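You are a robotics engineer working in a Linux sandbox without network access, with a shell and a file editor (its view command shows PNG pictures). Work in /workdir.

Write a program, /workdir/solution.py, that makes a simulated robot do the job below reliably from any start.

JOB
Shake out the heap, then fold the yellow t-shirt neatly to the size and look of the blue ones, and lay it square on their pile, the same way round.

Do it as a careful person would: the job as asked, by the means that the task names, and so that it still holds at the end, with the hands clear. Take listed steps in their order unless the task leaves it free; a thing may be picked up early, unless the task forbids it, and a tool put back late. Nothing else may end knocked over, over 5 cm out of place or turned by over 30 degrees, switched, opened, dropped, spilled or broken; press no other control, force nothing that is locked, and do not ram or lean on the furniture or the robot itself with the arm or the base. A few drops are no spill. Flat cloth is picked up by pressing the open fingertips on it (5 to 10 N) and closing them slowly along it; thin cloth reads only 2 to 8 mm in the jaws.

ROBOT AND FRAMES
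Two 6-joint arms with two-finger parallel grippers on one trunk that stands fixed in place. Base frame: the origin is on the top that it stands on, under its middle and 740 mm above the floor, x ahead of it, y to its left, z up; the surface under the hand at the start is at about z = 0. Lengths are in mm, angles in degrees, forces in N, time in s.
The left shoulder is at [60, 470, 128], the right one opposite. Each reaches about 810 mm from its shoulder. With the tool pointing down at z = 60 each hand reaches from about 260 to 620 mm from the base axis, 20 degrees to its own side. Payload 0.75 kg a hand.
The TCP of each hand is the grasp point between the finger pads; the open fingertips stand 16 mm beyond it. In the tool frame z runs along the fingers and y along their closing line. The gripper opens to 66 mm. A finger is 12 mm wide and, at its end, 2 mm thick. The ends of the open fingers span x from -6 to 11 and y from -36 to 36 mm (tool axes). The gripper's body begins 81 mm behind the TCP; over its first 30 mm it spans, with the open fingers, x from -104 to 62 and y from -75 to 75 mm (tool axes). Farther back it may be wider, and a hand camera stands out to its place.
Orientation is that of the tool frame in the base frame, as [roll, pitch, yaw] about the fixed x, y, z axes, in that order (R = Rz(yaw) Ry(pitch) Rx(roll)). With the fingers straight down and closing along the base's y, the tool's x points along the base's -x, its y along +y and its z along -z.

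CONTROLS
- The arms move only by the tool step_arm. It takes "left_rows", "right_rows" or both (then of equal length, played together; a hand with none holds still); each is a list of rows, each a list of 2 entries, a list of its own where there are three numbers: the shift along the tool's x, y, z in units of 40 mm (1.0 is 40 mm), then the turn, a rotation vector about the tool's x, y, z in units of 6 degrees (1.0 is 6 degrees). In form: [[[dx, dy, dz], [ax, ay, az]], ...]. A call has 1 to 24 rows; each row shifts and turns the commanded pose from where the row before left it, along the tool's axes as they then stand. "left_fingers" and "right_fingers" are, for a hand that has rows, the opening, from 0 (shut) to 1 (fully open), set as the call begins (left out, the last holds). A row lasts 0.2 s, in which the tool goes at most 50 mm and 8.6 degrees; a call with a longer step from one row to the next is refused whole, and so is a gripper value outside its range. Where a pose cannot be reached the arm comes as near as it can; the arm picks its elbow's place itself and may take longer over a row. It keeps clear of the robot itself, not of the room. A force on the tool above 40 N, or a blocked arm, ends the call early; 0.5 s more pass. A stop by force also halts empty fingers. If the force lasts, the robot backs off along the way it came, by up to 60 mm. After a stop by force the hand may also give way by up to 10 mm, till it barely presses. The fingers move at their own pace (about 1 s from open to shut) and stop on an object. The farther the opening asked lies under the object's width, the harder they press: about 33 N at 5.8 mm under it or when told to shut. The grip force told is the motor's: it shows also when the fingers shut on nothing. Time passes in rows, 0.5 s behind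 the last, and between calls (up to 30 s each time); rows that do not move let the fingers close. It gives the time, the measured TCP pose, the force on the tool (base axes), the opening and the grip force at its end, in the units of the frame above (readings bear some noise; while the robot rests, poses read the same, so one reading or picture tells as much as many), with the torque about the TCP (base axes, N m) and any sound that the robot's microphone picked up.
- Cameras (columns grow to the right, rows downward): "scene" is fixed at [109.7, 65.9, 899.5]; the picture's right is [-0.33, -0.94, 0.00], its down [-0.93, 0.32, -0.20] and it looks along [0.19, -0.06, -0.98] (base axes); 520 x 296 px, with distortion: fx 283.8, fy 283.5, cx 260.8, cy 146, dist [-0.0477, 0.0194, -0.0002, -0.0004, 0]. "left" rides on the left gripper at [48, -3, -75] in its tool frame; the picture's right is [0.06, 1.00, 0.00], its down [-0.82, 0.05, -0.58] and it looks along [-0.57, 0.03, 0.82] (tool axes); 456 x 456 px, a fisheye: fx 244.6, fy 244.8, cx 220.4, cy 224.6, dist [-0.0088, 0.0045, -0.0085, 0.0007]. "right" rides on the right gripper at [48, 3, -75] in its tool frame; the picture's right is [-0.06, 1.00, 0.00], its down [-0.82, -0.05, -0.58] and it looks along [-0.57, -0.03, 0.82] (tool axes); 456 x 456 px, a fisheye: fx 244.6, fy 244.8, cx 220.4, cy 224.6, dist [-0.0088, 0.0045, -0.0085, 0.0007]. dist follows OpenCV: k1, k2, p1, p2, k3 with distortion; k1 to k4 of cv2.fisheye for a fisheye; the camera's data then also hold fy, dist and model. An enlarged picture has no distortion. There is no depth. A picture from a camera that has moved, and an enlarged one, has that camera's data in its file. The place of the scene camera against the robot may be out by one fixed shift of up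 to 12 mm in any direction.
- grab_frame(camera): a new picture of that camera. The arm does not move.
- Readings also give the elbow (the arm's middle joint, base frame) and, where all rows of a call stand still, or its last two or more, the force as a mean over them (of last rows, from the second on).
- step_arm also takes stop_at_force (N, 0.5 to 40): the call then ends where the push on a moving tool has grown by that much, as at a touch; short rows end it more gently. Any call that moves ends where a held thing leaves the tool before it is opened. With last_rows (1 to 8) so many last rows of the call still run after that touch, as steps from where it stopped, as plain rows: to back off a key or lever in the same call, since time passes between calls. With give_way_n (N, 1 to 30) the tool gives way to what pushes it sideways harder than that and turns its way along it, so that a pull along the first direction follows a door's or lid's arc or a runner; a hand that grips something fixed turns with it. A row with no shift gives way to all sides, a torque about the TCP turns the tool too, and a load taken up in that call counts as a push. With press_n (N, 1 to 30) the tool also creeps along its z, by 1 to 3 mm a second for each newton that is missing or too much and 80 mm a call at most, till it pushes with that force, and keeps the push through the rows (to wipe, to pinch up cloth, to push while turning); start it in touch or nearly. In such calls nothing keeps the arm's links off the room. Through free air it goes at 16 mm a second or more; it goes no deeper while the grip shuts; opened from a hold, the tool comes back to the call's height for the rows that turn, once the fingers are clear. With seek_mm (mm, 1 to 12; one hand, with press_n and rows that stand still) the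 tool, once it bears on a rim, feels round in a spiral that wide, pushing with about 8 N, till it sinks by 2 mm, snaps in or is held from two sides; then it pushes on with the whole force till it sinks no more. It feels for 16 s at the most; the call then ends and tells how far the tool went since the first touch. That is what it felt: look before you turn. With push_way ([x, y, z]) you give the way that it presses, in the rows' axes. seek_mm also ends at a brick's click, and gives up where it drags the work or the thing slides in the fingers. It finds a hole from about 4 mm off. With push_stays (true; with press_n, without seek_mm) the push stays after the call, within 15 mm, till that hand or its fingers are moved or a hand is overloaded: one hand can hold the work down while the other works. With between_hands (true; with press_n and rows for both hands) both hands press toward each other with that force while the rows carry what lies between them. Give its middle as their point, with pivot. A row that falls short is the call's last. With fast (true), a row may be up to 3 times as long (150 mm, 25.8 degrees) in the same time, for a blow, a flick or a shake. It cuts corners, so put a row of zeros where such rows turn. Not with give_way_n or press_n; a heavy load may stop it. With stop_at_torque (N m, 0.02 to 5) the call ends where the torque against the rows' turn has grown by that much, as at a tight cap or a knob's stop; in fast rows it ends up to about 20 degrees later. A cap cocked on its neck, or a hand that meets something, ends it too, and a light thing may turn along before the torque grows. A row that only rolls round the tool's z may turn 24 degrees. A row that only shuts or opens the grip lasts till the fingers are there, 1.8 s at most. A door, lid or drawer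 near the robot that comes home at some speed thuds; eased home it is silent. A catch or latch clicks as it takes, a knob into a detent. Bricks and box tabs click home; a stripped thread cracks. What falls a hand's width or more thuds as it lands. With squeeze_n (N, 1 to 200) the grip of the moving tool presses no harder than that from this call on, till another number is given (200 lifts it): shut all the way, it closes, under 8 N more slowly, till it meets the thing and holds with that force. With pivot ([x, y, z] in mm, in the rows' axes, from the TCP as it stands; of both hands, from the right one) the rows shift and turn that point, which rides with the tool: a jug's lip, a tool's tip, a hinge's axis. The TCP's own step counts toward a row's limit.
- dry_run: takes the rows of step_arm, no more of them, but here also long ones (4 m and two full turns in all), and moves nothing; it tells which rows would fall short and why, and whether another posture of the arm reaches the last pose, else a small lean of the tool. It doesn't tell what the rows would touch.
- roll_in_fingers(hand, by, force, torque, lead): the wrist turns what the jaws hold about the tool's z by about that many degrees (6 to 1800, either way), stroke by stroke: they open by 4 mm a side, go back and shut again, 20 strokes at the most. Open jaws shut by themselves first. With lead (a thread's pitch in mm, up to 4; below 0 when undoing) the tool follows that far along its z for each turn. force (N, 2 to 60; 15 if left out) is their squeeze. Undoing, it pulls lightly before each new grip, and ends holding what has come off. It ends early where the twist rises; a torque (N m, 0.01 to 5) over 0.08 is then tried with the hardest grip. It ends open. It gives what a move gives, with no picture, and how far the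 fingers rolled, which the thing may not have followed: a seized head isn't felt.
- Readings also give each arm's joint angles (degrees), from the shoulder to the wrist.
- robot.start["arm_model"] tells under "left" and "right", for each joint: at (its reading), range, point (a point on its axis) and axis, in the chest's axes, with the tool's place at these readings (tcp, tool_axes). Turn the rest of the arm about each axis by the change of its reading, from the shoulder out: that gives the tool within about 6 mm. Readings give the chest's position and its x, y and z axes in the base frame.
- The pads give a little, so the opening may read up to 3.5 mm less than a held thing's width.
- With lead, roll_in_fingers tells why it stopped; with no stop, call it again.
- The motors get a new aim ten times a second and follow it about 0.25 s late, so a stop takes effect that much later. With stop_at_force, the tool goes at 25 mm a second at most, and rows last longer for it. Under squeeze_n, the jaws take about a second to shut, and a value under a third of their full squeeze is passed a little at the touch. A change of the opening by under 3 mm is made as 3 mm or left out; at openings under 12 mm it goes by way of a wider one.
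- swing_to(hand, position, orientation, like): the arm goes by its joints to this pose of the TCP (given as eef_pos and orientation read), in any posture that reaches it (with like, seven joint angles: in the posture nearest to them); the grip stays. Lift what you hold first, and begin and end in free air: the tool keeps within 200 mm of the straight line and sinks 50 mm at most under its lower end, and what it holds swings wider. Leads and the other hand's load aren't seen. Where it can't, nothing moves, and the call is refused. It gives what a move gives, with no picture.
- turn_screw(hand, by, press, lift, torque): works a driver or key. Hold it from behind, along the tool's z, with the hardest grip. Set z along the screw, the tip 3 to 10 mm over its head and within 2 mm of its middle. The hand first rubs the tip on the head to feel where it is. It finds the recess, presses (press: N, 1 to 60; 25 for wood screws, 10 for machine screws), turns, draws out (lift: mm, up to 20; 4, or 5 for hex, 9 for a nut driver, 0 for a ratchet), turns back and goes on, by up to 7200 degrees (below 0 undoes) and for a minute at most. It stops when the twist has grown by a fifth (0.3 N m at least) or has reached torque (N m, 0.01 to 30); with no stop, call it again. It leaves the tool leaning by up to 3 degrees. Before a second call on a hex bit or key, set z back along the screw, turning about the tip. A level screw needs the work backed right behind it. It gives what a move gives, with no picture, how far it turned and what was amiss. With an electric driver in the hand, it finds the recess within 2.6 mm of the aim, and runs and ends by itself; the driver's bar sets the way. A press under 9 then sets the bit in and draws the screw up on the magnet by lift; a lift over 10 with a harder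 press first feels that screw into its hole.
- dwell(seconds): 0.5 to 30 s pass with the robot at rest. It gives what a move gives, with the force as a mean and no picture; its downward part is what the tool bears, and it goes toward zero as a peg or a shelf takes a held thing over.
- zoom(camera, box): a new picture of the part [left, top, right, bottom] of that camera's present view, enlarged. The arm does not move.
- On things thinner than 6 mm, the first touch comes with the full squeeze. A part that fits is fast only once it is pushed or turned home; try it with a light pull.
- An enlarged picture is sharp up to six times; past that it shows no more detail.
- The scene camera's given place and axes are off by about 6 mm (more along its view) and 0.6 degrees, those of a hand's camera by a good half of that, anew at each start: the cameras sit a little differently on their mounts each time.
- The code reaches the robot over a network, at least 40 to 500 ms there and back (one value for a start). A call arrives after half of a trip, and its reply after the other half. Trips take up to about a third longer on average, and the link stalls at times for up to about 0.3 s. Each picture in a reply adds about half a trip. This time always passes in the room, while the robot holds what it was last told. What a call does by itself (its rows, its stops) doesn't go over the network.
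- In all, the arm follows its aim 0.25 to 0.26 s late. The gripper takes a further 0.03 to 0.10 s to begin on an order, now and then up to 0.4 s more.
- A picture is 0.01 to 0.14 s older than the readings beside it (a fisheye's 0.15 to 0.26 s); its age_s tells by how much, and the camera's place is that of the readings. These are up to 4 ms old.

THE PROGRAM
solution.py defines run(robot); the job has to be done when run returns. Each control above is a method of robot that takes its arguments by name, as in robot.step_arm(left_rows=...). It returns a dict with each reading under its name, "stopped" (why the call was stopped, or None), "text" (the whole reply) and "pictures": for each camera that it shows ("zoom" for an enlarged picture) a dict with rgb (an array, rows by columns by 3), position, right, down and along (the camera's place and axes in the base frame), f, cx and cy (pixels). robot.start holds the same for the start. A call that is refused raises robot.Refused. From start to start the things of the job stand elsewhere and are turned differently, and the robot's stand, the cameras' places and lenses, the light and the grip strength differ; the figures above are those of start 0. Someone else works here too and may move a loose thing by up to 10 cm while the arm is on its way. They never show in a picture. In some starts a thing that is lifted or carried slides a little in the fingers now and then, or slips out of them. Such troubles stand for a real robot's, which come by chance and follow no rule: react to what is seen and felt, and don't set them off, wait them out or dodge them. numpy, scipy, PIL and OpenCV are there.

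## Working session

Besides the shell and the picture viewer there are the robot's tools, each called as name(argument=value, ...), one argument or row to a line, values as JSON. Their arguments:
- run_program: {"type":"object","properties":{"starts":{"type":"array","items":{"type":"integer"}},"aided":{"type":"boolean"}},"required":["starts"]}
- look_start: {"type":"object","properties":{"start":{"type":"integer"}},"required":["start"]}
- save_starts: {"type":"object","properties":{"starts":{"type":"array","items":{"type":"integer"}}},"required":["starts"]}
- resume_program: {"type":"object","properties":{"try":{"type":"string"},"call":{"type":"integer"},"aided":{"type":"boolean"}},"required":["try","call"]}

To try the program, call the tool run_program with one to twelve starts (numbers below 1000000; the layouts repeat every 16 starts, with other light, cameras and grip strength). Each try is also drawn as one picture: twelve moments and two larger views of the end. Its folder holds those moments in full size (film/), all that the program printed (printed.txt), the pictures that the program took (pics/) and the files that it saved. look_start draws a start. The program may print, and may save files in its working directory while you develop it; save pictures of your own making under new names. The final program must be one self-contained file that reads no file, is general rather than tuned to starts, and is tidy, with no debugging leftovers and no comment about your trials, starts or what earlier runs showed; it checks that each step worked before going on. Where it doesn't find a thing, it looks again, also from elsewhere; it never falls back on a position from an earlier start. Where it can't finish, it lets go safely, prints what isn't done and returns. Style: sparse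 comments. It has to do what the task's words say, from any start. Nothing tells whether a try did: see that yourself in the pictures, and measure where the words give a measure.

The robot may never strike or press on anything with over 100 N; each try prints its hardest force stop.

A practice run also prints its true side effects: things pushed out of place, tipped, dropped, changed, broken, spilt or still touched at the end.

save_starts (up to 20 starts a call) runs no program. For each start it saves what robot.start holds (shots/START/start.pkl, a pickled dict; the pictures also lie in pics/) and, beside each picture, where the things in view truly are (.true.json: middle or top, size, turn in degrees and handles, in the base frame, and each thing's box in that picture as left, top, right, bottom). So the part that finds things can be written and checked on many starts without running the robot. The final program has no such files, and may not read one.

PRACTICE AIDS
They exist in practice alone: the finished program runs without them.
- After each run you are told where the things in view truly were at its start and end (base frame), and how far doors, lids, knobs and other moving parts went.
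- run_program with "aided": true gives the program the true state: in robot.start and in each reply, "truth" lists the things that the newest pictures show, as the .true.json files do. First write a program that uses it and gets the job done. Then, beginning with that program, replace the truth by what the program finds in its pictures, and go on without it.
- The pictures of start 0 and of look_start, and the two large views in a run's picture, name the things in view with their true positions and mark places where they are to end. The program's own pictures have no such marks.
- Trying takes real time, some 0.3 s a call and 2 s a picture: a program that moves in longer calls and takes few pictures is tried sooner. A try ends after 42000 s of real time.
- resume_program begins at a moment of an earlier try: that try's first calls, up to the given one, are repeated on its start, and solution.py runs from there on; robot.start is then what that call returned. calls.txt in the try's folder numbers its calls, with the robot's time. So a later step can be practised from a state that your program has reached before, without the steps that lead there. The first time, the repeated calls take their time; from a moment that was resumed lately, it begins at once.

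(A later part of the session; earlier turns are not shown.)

```bash
cd /workdir && python3 dev/story.py 32
```

```text
== 12 end t 457.1 
   v02 t3 fit0.398 -- (267,-58,218,180,0) w5.0 rope437 w3.4 
   v06 t69 fit0.93 -- (208,87,209,47,68) lay363 w3.5/3.1 
   v10 t102 fit0.963 FU (245,-24,264,360,137) lay374 w0.0 w3.4 !the right hand holds no cloth 
   v14 t125 fit0.964 FU (244,-24,264,356,130) lay376 w0.0 w3.0 !the right hand holds no cloth 
   v18 t145 fit0.962 FU (245,-21,264,355,127) lay377 w1.6 w3.6 
   v22 t183 fit0.931 -- (243,3,279,-5,96) lay325 w3.9/3.4 
   v26 t217 fit0.902 -U (212,-38,257,9,101) w3.3 rope456 w2.2 
   v30 t270 fit0.958 -- (171,129,219,40,29) lay364 w3.1/2.2 
   v34 t298 fit0.886 -U (288,-18,253,147,31) lay318 w3.1/6.4 
   v38 t331 fit0.684 -- (291,-92,167,319,-3) w3.7 rope469 w3.4 
   v42 t388 fit0.948 -- (204,91,207,47,50) lay357 w3.2/2.6 
   v46 t420 fit0.948 FU (258,-19,264,0,147) lay368 w2.3 w3.4 !the shirt does not lie open
== 13 end t 280.5 
   v02 t3 fit0.402 -- (351,-25,46,0,-0) w4.4 rope418 w2.6 
   v06 t55 fit0.917 -- (174,97,218,48,53) lay350 w3.6/3.3 
   v10 t88 fit0.944 FU (229,14,263,1,126) lay368 w0.0 w3.3 !the right hand holds no cloth 
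   v14 t105 fit0.956 FU (227,11,262,-5,119) lay375 w0.0 w3.8 !the right hand holds no cloth 
   v18 t126 fit0.957 FU (229,14,262,-6,119) lay376 w0.0 w4.0 !the right hand holds no cloth 
   v22 t147 fit0.954 FU (230,15,262,354,119) lay377 w0.0 w3.4 !the right hand holds no cloth 
   v26 t164 fit0.955 FU (232,18,262,354,118) lay375 w0.0 w3.6 !the right hand holds no cloth 
   v30 t182 fit0.955 FU (235,20,262,355,122) lay377 w0.0 w4.3 !the right hand holds no cloth 
   v34 t203 fit0.954 FU (235,21,262,353,118) lay380 w0.0 w4.7 !the right hand holds no cloth 
   v38 t223 fit0.954 FU (238,23,261,354,120) lay377 w0.0 w4.6 !the right hand holds no cloth 
   v42 t245 fit0.956 FU (236,25,262,352,116) lay379 w0.0 w3.7 !the right hand holds no cloth 
   v46 t263 fit0.956 FU (237,26,262,352,117) lay379 w0.0 w3.1 !the right hand holds no cloth !the shirt does not lie open
== 14 end t 443.9 
   v02 t2 fit0.391 -- (163,98,213,0,-0) w4.9 rope410 w4.2 
   v06 t59 fit0.95 -- (179,93,-3,272,84) w4.6 rope452 w4.2 
   v10 t110 fit0.958 -- (197,102,-3,269,81) w4.2 rope463 w3.4 
   v14 t157 fit0.963 -- (193,120,214,47,75) lay362 w3.8/2.7 
   v18 t186 fit0.971 FU (246,-7,272,355,130) lay373 w1.5 w4.2 
   v22 t221 fit0.908 -- (237,7,276,-3,88) lay323 w3.8/3.4 
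   v26 t250 fit0.918 -U (220,-28,256,9,107) lay311 w4.2/3.4 
   v30 t279 fit0.945 F- (220,-34,262,2,115) w4.2 rope394 w2.7 
   v34 t330 fit0.942 -U (157,97,232,32,61) lay362 w4.6/3.0 
   v38 t358 fit0.979 F- (256,-23,268,357,140) lay360 w3.4/2.7 
   v42 t381 fit0.973 FU (250,-17,268,-5,131) lay374 w2.3 w3.4 
   v46 t412 fit0.884 -- (227,-1,273,356,78) lay312 w4.6/3.8 !the shirt does not lie open
== 15 end t 414.5 
   v02 t3 fit0.373 -- (299,-27,48,-0,0) w6.4 rope388 w3.6 
   v06 t54 fit0.829 -- (154,76,223,42,41) lay354 w3.6/3.2 
   v10 t87 fit0.968 FU (250,29,267,360,137) lay375 w0.0 w3.2 !the right hand holds no cloth 
   v14 t104 fit0.966 FU (252,33,266,358,131) lay374 w0.0 w3.6 !the right hand holds no cloth 
   v18 t124 fit0.963 FU (253,35,266,357,130) lay376 w0.0 w4.4 !the right hand holds no cloth 
   v22 t146 fit0.957 FU (253,37,266,-4,125) lay377 w0.0 w3.6 !the right hand holds no cloth 
   v26 t168 fit0.96 FU (253,35,267,-4,123) lay379 w1.6 w3.2 
   v30 t197 fit0.928 -- (235,66,277,-4,92) lay332 w4.0/3.6 
   v34 t228 fit0.898 -U (198,20,258,9,91) w3.6 rope417 w3.6 
   v38 t279 fit0.63 -- (94,106,95,180,-1) w2.8 rope407 w4.4 
   v42 t329 fit0.946 -- (111,91,62,209,36) w4.0 rope417 w3.2 
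   v46 t381 fit0.918 -- (121,98,215,51,22) lay298 w4.0/2.8 !the shirt does not lie open
== 16 end t 372.1 
   v02 t2 fit0.399 -- (180,86,41,180,0) w4.7 rope434 w2.3 
   v06 t53 fit0.912 -- (218,89,214,49,78) lay362 w3.9/3.1 
   v10 t85 fit0.956 FU (253,-26,267,359,138) lay380 STOP:stopped in row 2 (right hand): the force !stopped in row 2 (right hand): the force o 
   v14 t94 fit0.957 FU (252,-26,267,-0,138) lay379 STOP:stopped in row 2 (right hand): the force !stopped in row 2 (right hand): the force o 
   v18 t102 fit0.955 FU (252,-26,267,-0,141) lay379 w0.0 w3.9 !the right hand holds no cloth 
   v22 t124 fit0.959 FU (256,-23,266,356,135) lay380 STOP:stopped in row 3 (right hand): the force !stopped in row 3 (right hand): the force o 
   v26 t133 fit0.869 -U (266,-88,225,155,77) w2.7 rope445 w4.3 
   v30 t186 fit0.945 -- (168,102,221,41,63) lay358 w3.1/3.9 
   v34 t215 fit0.97 FU (232,-21,267,357,126) lay375 w2.0 w4.3 
   v38 t245 fit0.958 F- (225,0,272,-1,83) w0.0/2.3 
   v41 t259 fit0.962 F- (224,-2,271,0,79) w2.0/2.3 
   t278 <v44> strip 440 [190, 182, 182] 8.9 w3.5/2.3 
   t307 <v50> half 216 [199, 205] 4.8 87 push 90 198 0 push 180 30 6 
   t332 <v54> half 216 [199, 205] 4.6 87 w3.1/3.1 
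   t359 <v59> laid [ 11.  16.  80. -13.  28.  51.] 5.7 6.2 [([251.0, -180.0, 10.0], push 270 210 -6
== 17 end t 688.3 push 180 24 0 
   v03 t14 fit0.368 -- (220,36,236,-0,0) w3.1 rope452 w4.0 
   v07 t71 fit0.947 -- (172,109,216,46,49) lay362 w3.8/2.5 
   v11 t103 fit0.964 FU (249,-11,272,358,136) lay376 w2.9 w4.2 
   v15 t136 fit0.947 F- (221,-15,265,4,80) lay365 w3.1/2.9 
   v19 t166 fit0.973 FU (261,-18,269,-3,154) lay378 w2.9 w3.4 
   v23 t196 fit0.971 F- (218,-14,269,3,83) w0.0/2.5 
   v26 t212 fit0.975 F- (219,-16,270,3,82) w0.0/2.3 
   v29 t229 fit0.976 F- (217,-16,270,3,80) lay366 w3.8/3.1 
   v33 t259 fit0.976 FU (241,-13,271,357,135) lay371 w2.9 w4.0 
   v37 t292 fit0.968 F- (208,-14,269,3,74) lay361 w4.2/3.1 
   v41 t321 fit0.984 FU (249,-15,271,356,148) lay370 w2.7 w3.8 
   v45 t354 fit0.958 F- (210,-19,269,6,69) w3.8 rope398 w3.1 
   v49 t409 fit0.706 -- (71,79,248,38,10) w3.4 rope330 
   v52 t436 fit0.687 -- (427,323,81,0,-0) w2.9 rope426 w4.4 
   v56 t494 fit0.888 -- (175,111,139,130,48) w3.6 rope442 w3.4 
   v60 t553 fit0.928 -- (175,115,220,42,44) lay362 w3.8/3.1 
   v64 t582 fit0.957 FU (245,-20,270,-3,131) lay382 w2.3 w3.8 
   v68 t617 fit0.964 F- (220,-18,268,361,84) w2.1/2.3 
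   t640 <v71> strip 437 [192, 192, 178] 3.2 w3.6/0.0 
   t659 <v74> strip 441 [188, 193, 178] 3.3 w3.4/2.5 
   t686 <v80> half 208 [224, 222] 3.0 90 !the shirt is not folded in half neatly
== 18 end t 352.0 
   v02 t3 fit0.422 -- (272,-147,200,180,0) w4.8 rope438 w3.4 
   v06 t51 fit0.892 -- (179,98,219,45,52) lay365 w2.9/2.4 
   v10 t78 fit0.953 FU (254,-16,263,1,150) lay374 w1.7 w4.1 
   v14 t106 fit0.924 -- (251,4,272,-1,100) lay341 w3.6/3.6 
   v18 t140 fit0.953 FU (254,-25,269,357,145) lay383 STOP:stopped in row 2 (right hand): the force !stopped in row 2 (right hand): the force o 
   v22 t148 fit0.951 FU (253,-24,268,-3,143) lay384 w1.9 w3.4 
   v26 t178 fit0.869 -- (230,-5,269,-0,90) w4.6 rope416 w3.8 
   v30 t228 fit0.662 -- (237,171,134,0,0) w2.6 rope456 w2.4 
   v34 t276 fit0.956 -- (152,116,298,314,27) lay351 w4.1/2.4 
   v38 t303 fit0.965 FU (282,-21,265,2,168) lay376 w1.7 w4.3 
   v42 t333 fit0.947 F- (242,8,270,2,86) w1.2/2.4 
   t351 <v45> strip 437 [196, 179, 184] 16.5 !the sides are not folded neatly
== 19 end t 509.9 push 270 30 -6 
   v03 t15 fit0.397 -- (224,-130,326,75,2) w4.7 rope415 w3.7 
   v07 t72 fit0.902 -- (200,72,215,45,65) lay347 w4.0/3.7 
   v11 t107 fit0.93 -U (244,-12,258,6,138) lay355 w3.7/2.8 
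   v15 t141 fit0.972 F- (237,7,267,357,133) lay368 w3.7/2.5 
   v19 t170 fit0.971 FU (249,7,267,354,143) lay374 w2.2 w4.0 
   v23 t204 fit0.949 F- (211,27,266,3,76) w4.3 rope418 w3.7 
   v27 t260 fit0.649 -- (104,90,88,181,-2) w7.1 rope353 
   v30 t287 fit0.681 -- (309,354,65,180,-0) w4.3 rope431 w3.7 
   v34 t345 fit0.636 -- (109,102,97,179,2) w5.9 rope406 w2.8 
   v38 t396 fit0.651 -- (109,97,101,175,14) w3.4 rope476 w2.5 
   v42 t446 fit0.953 -- (203,113,211,50,67) lay361 w3.1/2.8 
   v46 t476 fit0.967 FU (265,7,267,-2,148) lay367 w2.5 w4.3 !the shirt does not lie open
== 20 end t 382.9 
   v02 t3 fit0.35 -- (168,116,38,180,0) w3.0 rope440 w3.0 
   v06 t54 fit0.904 -- (169,111,222,44,42) lay357 w3.3/2.7 
   v10 t85 fit0.935 -U (255,27,262,365,138) lay362 w2.4/2.7 
   v14 t113 fit0.971 F- (260,4,267,358,145) lay368 w3.0/2.4 
   v18 t135 fit0.975 FU (246,22,273,356,135) lay376 w1.5 w3.6 
   v22 t163 fit0.91 -- (230,36,276,355,83) w3.6 rope417 w3.9 
   v26 t214 fit0.898 -- (160,71,219,46,41) lay319 w3.0/4.5 
   v30 t240 fit0.919 -- (231,-6,259,7,122) lay350 w3.6/2.7 
   v34 t270 fit0.966 FU (244,14,269,357,138) lay378 w2.1 w3.0 
   v38 t296 fit0.953 F- (206,26,267,362,73) lay368 w3.6/3.0 
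   v42 t321 fit0.967 FU (257,10,265,1,143) lay376 w1.8 w3.6 
   v46 t350 fit0.965 F- (212,35,270,2,80) lay368 w3.6/2.7 !the shirt does not lie open
== 21 end t 370.5 
   v02 t3 fit0.367 -- (139,85,231,0,0) w3.6 rope454 w3.8 
   v06 t60 fit0.946 -- (188,115,216,46,56) lay363 w4.4/2.9 
   v10 t92 fit0.96 FU (254,-12,268,-3,140) lay377 w0.0 w4.5 !the right hand holds no cloth 
   v14 t116 fit0.956 FU (254,-11,267,353,138) lay384 w0.0 w4.0 !the right hand holds no cloth 
   v18 t142 fit0.959 FU (253,-14,267,-5,138) lay385 w0.0 w4.2 !the right hand holds no cloth 
   v22 t167 fit0.959 FU (254,-16,267,354,137) lay387 w0.0 w4.5 !the right hand holds no cloth 
   v26 t190 fit0.96 FU (256,-14,267,354,138) lay389 w0.0 w4.4 !the right hand holds no cloth 
   v30 t214 fit0.959 FU (258,-15,266,354,136) lay390 w0.0 w4.2 !the right hand holds no cloth 
   v34 t239 fit0.959 FU (258,-16,266,353,136) lay385 w0.0 w3.2 !the right hand holds no cloth 
   v38 t259 fit0.958 FU (260,-14,265,353,133) lay382 w0.0 w4.2 !the right hand holds no cloth 
   v42 t284 fit0.957 FU (258,-14,266,-9,129) lay383 w1.7 w4.3 
   v46 t316 fit0.895 -- (233,-1,86,189,87) w3.6 rope383 w5.9 !the shirt does not lie open
== 22 end t 378.8 
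   v02 t2 fit0.363 -- (215,-86,207,180,1) w7.9 rope385 w3.8 
   v06 t52 fit0.702 -- (80,83,95,180,-0) w3.6 rope435 w3.1 
   v10 t103 fit0.879 -U (181,104,219,45,54) lay357 w2.9/3.4 
   v14 t135 fit0.974 F- (261,15,269,-2,150) lay364 w3.6/2.9 
   v18 t160 fit0.972 FU (248,19,265,-2,137) lay374 w2.2 w2.9 
   v22 t185 fit0.92 -- (235,34,269,0,93) lay328 w3.1/3.1 
   v26 t215 fit0.95 FU (249,11,267,-4,126) lay375 w0.0 w2.9 !the right hand holds no cloth 
   v30 t232 fit0.954 FU (251,13,267,356,126) lay376 w1.7 w3.6 
   v34 t263 fit0.907 -- (232,31,271,1,83) lay324 w3.1/3.4 
   v38 t292 fit0.948 FU (235,15,263,-1,120) lay376 w0.7 w3.8 
   v42 t322 fit0.889 -- (231,33,270,2,73) lay320 w3.1/3.6 
   v46 t356 fit0.946 FU (233,9,263,1,117) lay374 w1.0 w3.8 STOP:stopped in row 3 (right hand): the held  !stopped in row 3 (right hand): the held th !the shirt does not lie open
== 24 end t 374.6 push 270 54 -10 
   v03 t15 fit0.364 -- (189,78,236,360,-1) w3.2 rope416 w4.6 
   v07 t70 fit0.926 -- (166,90,223,44,58) lay354 w3.5/4.6 
   v11 t103 fit0.965 FU (242,3,263,-1,142) lay365 w2.3 w3.8 
   v15 t135 fit0.883 -- (235,19,274,1,83) lay311 w3.8/2.9 
   v19 t165 fit0.85 -U (208,-10,251,19,80) w3.5 rope441 w2.9 
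   v23 t226 fit0.945 -- (182,109,219,45,50) lay365 w3.8/2.6 
   v27 t257 fit0.943 FU (253,16,262,3,141) lay372 w2.6 w3.8 
   v31 t290 fit0.954 F- (230,14,267,4,86) w2.3/2.3 
   t310 <v34> strip 435 [200, 180, 162] 6.3 w3.5/0.0 
   t329 <v37> strip 435 [187, 183, 162] 2.7 w4.1/0.0 
   t347 <v40> strip 434 [182, 185, 162] 2.1 w4.1/2.3 
   t373 <v46> half 210 [215, 224] 1.9 81 !the shirt is not folded in half neatly
```

```bash
cd /workdir && for s in 2 4 6 7 10 11; do echo == $s; tac runs/030_start$s/log.txt | sed -n '/> laid/,/> half/p' | tac | grep -v truth | head -9 | cut -c1-160; done; echo; echo HEM; for s in 2 4 5 6 7 10 11; do echo == $s; sed -n '/> strip/,/> dragged/p' runs/030_start$s/log.txt | grep -v truth | cut -c1-160; done
```

```text
== 2
<v33> half 223 [182, 161] 0.7 -76
  [122 t=218.4 +3] 14r  L[191 -37  54] F[ 0 10  0] w46.0 g0.0 R[313   1  56] F[ -8 -10   0] w46.0 g0.0 
<v34> sight left [198. -29.] [-8. -2.] 0.992 [-18.  -10.    2.4]
<v35> sight right [315.   1.] [ 2. -4.] 0.999 [-26.   -6.    3.2]
  [125 t=219.6 +13] 2r  L[182 -46  33] F[ 0 -2  8] w44.9 g0.0 R[300  -3  23] F[7 8 5] w46.0 g0.1 
  [126 t=220.9 +28] 4r P L[182 -46  31] F[0 6 4] w45.8 g0.0 R[300  -3  23] F[8 8 6] w46.0 g0.3 
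  [127 t=222.5 +24] 5r P L[178 -25  29] F[  1 -11   6] w7.2 g20.1 R[294  17  26] F[ -6 -12   4] w7.0 g20.2 
  [130 t=224.9 +26] 8r  L[166  32 271] F[ 0  0 -3] w6.9 g20.0 R[271  68 268] F[ 8 12  5] w6.8 g20.2 
  [131 t=229.1 +46] 18r  L[ 145 -128  279] F[-3  8 -5] w6.8 g19.7 R[ 151 -254  284] F[2 5 3] w6.5 g19.9 
== 4
<v23> half 217 [196, 172] 2.3 -82
  [85 t=191.8 +2] 14r  L[205 -31  58] F[ 0 -1  3] w45.8 g0.1 R[338   4  55] F[ -8 -10   0] w45.8 g0.1 
<v24> sight left [190. -19.] [  8. -16.] 0.982 [ 4.  -8.   2.4]
<v25> sight right [320.   4.] [-2.  0.] 0.988 [-4.  -2.   3.3]
  [89 t=194.6 +15] 3r  L[180 -14  21] F[ 1 -6  0] w45.8 g0.0 R[331   0  23] F[6 6 4] w45.8 g0.4 
  [90 t=196.2 +35] 4r P L[180 -14  20] F[-1 -7  8] w45.1 g0.0 R[331   0  23] F[8 7 7] w45.9 g0.2 
  [91 t=198.0 +41] 5r P L[177   6  16] F[  1 -12   3] w1.8 g23.7 R[328  21  25] F[ -8 -12   5] w7.4 g24.5 
  [94 t=201.6 +52] 8r  L[171  68 272] F[ 0 -1 -4] w1.8 g24.1 R[309  71 260] F[ 8 11  4] w6.7 g24.0 
  [95 t=206.0 +65] 18r  L[160 -87 278] F[-2 11 -4] w1.4 g24.4 R[ 161 -247  277] F[2 3 3] w6.1 g23.8 
== 6
<v36> half 217 [173, 159] 6.6 -78
  [134 t=274.6 +4] 14r  L[185  -7  56] F[ 0 -1  3] w45.8 g0.1 R[314  11  54] F[1 3 1] w45.8 g0.1 
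<v37> sight left [193.  -9.] [-2. 20.] 0.964 [-20.    6.    0.5]
<v38> sight right [309.  19.] [-2. -2.] 0.998 [-20.  -14.    2.9]
  [138 t=276.4 +6] 2r  L[166 -22  26] F[ 0 14  3] w45.4 g0.0 R[303   2  23] F[8 7 5] w46.0 g1.2 
  [139 t=277.9 +13] 4r P L[166 -22  26] F[-1  9  5] w45.1 g0.0 R[303   2  23] F[9 6 5] w46.0 g0.5 
  [140 t=279.5 +17] 5r P L[163  -6  24] F[  1 -11   5] w7.3 g20.1 R[296  24  23] F[ -7 -11   4] w5.8 g32.8 
  [143 t=282.2 +25] 8r  L[151  52 263] F[ 0  0 -4] w6.8 g18.2 R[274  75 256] F[ 1  2 -2] w5.4 g32.6 
  [144 t=286.3 +42] 17r  L[ 191 -122  275] F[0 1 1] w6.3 g16.4 R[ 225 -249  278] F[3 4 2] w5.2 g32.9 
== 7
<v23> half 220 [188, 170] 3.9 -79
  [87 t=169.6 +2] 14r  L[214  -7  59] F[ 0 -2  2] w45.9 g0.0 R[356  31  50] F[ -9 -11   0] w45.9 g0.1 
<v24> sight left [199. -11.] [0. 0.] 0.998 [6.  8.  2.7]
<v25> sight right [326.  17.] [0. 0.] 0.994 [ 6.  14.   1.3]
  [90 t=171.5 +9] 3r  L[199  -7  29] F[ 1 -2  2] w45.9 g0.0 R[341  28  20] F[ -9 -12   0] w45.9 g0.0 
  [91 t=172.9 +30] 4r P L[199  -7  24] F[-1 -4 10] w45.6 g0.1 R[342  28  20] F[ 8  5 10] w46.2 g1.0 
  [92 t=174.6 +45] 5r P L[197  14  22] F[  1 -10   6] w5.1 g28.0 R[338  56  38] F[-10 -15   6] w5.1 g27.7 
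  [95 t=177.4 +61] 8r  L[189  80 270] F[ 1  1 -4] w4.8 g28.2 R[324 104 242] F[ 8 11  3] w5.1 g28.2 
  [96 t=181.6 +145] 18r  L[167 -89 278] F[-4 10 -7] w4.4 g27.8 R[ 175 -224  270] F[2 2 2] w4.8 g27.6 
== 10
<v26> half 219 [196, 176] 1.7 -84
  [95 t=188.0 +2] 14r  L[191 -15  57] F[0 2 2] w45.9 g0.0 R[346  20  51] F[-8 -9  0] w46.1 g0.0 
<v27> sight left [192.  -4.] [20. -8.] 0.977 [-8.  -8.   4.2]
<v28> sight right [327.  12.] [-4.  4.] 0.997 [-4.   8.   1.6]
  [99 t=190.2 +12] 3r  L[157 -10  29] F[ 1 -1  2] w45.7 g0.2 R[339  13  24] F[1 1 2] w46.1 g0.1 
  [100 t=191.7 +30] 4r P L[158 -10  26] F[0 0 3] w45.7 g0.0 R[336  13  16] F[8 5 9] w46.1 g0.9 
  [101 t=193.1 +28] 3r P L[158 -10  23] F[-1 -3  5] w45.6 g0.0 R[336  13  16] F[6 4 7] w46.1 g0.7 
  [102 t=194.4 +26] 3r P L[158  -9  21] F[ 0 -2  5] w45.6 g0.1 R[336  13  16] F[-1 -2  4] w45.9 g0.1 
  [103 t=196.1 +35] 5r P L[156  14  15] F[ -1 -12   1] w1.5 g33.5 R[334  35  16] F[ -6 -10   4] w3.6 g32.9 
== 11
<v26> half 222 [191, 170] 0.9 -85
  [94 t=202.4 +3] 14r  L[200 -27  58] F[ 0 -1  3] w46.2 g0.0 R[335  -1  54] F[-3 -3  1] w46.1 g0.1 
<v27> sight left [195. -13.] [6. 0.] 0.997 [ -8.  -10.    0.8]
<v28> sight right [324.   5.] [-2.  0.] 0.985 [-12.   -8.    1.8]
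  [97 t=204.6 +11] 2r  L[173 -27  26] F[ 1 -1  2] w46.2 g0.0 R[328  -9  19] F[7 5 6] w46.8 g1.7 
  [98 t=206.2 +31] 4r P L[173 -27  25] F[-1 -3  8] w45.2 g0.0 R[328  -9  19] F[6 4 7] w46.8 g1.7 
  [99 t=208.1 +42] 5r P L[171  -6  22] F[  0 -10   5] w6.0 g22.2 R[324  15  19] F[-3 -4  4] w6.9 g22.0 
  [102 t=211.5 +63] 8r  L[167  56 271] F[ 0  0 -4] w5.7 g21.4 R[311  64 262] F[6 8 2] w6.4 g22.2 
  [103 t=215.6 +78] 16r  L[ 180 -143  280] F[-1  1  0] w5.2 g21.9 R[ 220 -284  282] F[4 3 1] w5.6 g21.7 

HEM
== 2
<v26> strip 445 [181, 160, 138] 1.4
  [96 t=181.1 +3] 20r  R[ 182 -185   58] F[0 1 2] w44.2 g0.0 
<v27> sight right [ 234. -179.] [0. 4.] 0.993 [-26.   -2.    3.2]
  [98 t=182.2 +5] 2r  R[ 208 -188   31] F[0 2 2] w44.1 g0.0 
  [99 t=183.5 +22] 4r P R[ 208 -188   26] F[0 1 3] w44.1 g0.0 
  [100 t=184.7 +21] 3r P R[ 209 -187   23] F[0 0 5] w44.2 g0.3 
  [101 t=186.2 +33] 5r P R[ 207 -170   24] F[-2 -6  5] w5.7 g20.3 
  [102 t=188.2 +41] 7r  R[ 245 -155  191] F[-3 -3 -3] w5.4 g19.5 
<v28> dragged [215. 154.] -79
== 4
<v17> strip 439 [196, 168, 142] 4.0
  [62 t=145.6 +3] 20r  R[ 200 -197   58] F[1 1 2] w44.2 g0.0 
<v18> sight right [ 229. -192.] [0. 0.] 0.999 [-4.  -2.   3.3]
  [64 t=147.4 +3] 2r  R[ 223 -198   30] F[-2 -1  2] w44.2 g0.2 
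  [65 t=149.0 +10] 4r P R[ 224 -197   25] F[-1  0  2] w44.2 g0.0 
  [66 t=150.4 +17] 3r P R[ 225 -195   22] F[0 0 3] w44.2 g0.0 
  [67 t=151.8 +21] 3r P R[ 225 -195   22] F[-1 -2  7] w44.5 g0.6 
  [68 t=153.7 +34] 5r P R[ 227 -177   23] F[-2 -7  5] w4.8 g23.8 
  [69 t=155.9 +43] 7r  R[ 266 -149  193] F[-4 -4 -3] w4.6 g23.9 
<v19> dragged [231. 158.] -82
== 5
<v20> strip 435 [193, 174, 151] 2.1
  [74 t=163.9 +3] 20r  R[ 226 -185   57] F[0 1 3] w44.2 g0.1 
<v21> sight right [ 253. -188.] [0. 0.] 0.997 [-2.   8.   1.5]
  [76 t=165.4 +6] 2r  R[ 248 -185   26] F[-2 -3  1] w44.2 g0.1 
  [77 t=167.0 +25] 4r P R[ 248 -184   22] F[-2 -2  4] w44.6 g0.2 
  [78 t=168.4 +23] 3r P R[ 248 -184   22] F[-3 -3  8] w44.6 g0.8 
  [79 t=170.1 +37] 5r P R[ 252 -164   22] F[-2 -6  4] w4.6 g21.1 
  [80 t=172.2 +36] 6r  R[ 271 -133  190] F[-2 -3 -3] w4.6 g21.4 
<v22> dragged [237. 167.] -83
== 6
<v28> strip 434 [172, 154, 141] 3.1
  [103 t=216.1 +3] 20r  R[ 203 -189   56] F[0 3 2] w44.1 g0.1 
<v29> sight right [ 247. -175.] [0. 6.] 0.994 [-18.  -10.    2.9]
  [105 t=217.4 +3] 2r  R[ 230 -194   30] F[-1  2  6] w43.9 g0.1 
  [106 t=218.8 +14] 4r P R[ 230 -194   29] F[-1  2  3] w43.9 g0.0 
  [107 t=220.5 +17] 5r P R[ 229 -179   22] F[-1 -5  1] w0.0 g17.6 
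  [108 t=222.6 +18] 2r  L[244 500 183] F[-3 -2 -4] w39.8 g0.0 R[ 228 -178   22] F[0 2 1] w40.0 g0.0 
  [109 t=227.0 +11] 19r  R[ 248 -510  222] F[-2  1 -4] w40.0 g0.1 
<v30> strip 430 [173, 154, 139] 3.0
  [111 t=231.9 +3] 20r  R[ 209 -180   58] F[-1  1  3] w43.9 g0.1 
<v31> sight right [ 247. -165.] [ 2. -2.] 0.994 [-18.  -16.    2.9]
  [113 t=233.2 +3] 2r  R[ 226 -182   32] F[0 2 3] w43.9 g0.1 
  [114 t=234.7 +10] 4r P R[ 227 -181   27] F[-1  1  2] w43.9 g0.1 
  [115 t=235.9 +10] 3r P R[ 227 -180   24] F[0 2 2] w43.9 g0.1 
  [116 t=237.2 +9] 3r P R[ 228 -180   21] F[-1  0  6] w44.1 g0.3 
  [117 t=238.8 +16] 5r P R[ 227 -163   19] F[-2 -6  4] w5.0 g32.2 
  [118 t=240.9 +18] 7r  R[ 251 -140  191] F[-3 -4 -3] w4.8 g32.6 
<v32> dragged [216. 170.] -79
== 7
<v17> strip 440 [188, 165, 142] 1.8
  [66 t=133.6 +3] 20r  R[ 224 -177   54] F[1 1 2] w44.2 g0.2 
<v18> sight right [ 244. -188.] [0. 0.] 0.992 [ 6.  14.   1.3]
  [68 t=134.9 +7] 2r  R[ 247 -180   25] F[-4 -2  1] w44.2 g0.1 
  [69 t=136.4 +26] 4r P R[ 248 -179   21] F[-2 -4  6] w44.2 g0.2 
  [70 t=138.0 +37] 5r P R[ 251 -159   22] F[-1 -5  5] w3.7 g27.9 
  [71 t=140.3 +45] 7r  R[ 277 -128  192] F[-4 -4 -2] w3.7 g28.3 
<v19> dragged [232. 164.] -82
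== 10
<v20> strip 444 [195, 174, 147] 2.7
  [73 t=150.3 +3] 20r  R[ 209 -176   55] F[-1  1  2] w44.0 g0.0 
<v21> sight right [ 238. -182.] [0. 0.] 0.983 [-4.   8.   1.6]
  [75 t=151.8 +6] 2r  R[ 231 -180   26] F[-2 -1  1] w44.0 g0.0 
  [76 t=153.2 +21] 4r P R[ 232 -178   21] F[-2 -2  3] w44.0 g0.4 
  [77 t=154.6 +23] 3r P R[ 232 -177   21] F[-2 -3  8] w44.2 g0.9 
  [78 t=156.2 +35] 5r P R[ 236 -158   23] F[-1 -5  6] w4.4 g33.1 
  [79 t=158.2 +37] 6r  R[ 264 -141  188] F[-2 -2 -3] w4.4 g32.9 
<v22> dragged [242. 162.] -84
== 11
<v20> strip 440 [192, 168, 146] 4.5
  [72 t=160.5 +3] 20r  R[ 215 -193   54] F[1 0 3] w44.2 g0.0 
<v21> sight right [ 248. -184.] [2. 2.] 0.988 [-10.   -6.    1.8]
  [74 t=162.3 +6] 2r  R[ 234 -194   29] F[0 0 3] w44.2 g0.1 
  [75 t=163.9 +23] 4r P R[ 234 -194   23] F[0 2 3] w44.2 g0.1 
  [76 t=165.4 +21] 3r P R[ 234 -194   20] F[-1  0  6] w44.5 g0.1 
  [77 t=167.2 +35] 5r P R[ 236 -176   24] F[-2 -5  6] w5.2 g21.4 
  [78 t=169.2 +40] 6r  R[ 257 -154  186] F[ 0  1 -4] w5.0 g21.7 
<v22> dragged [243. 165.] -84
```

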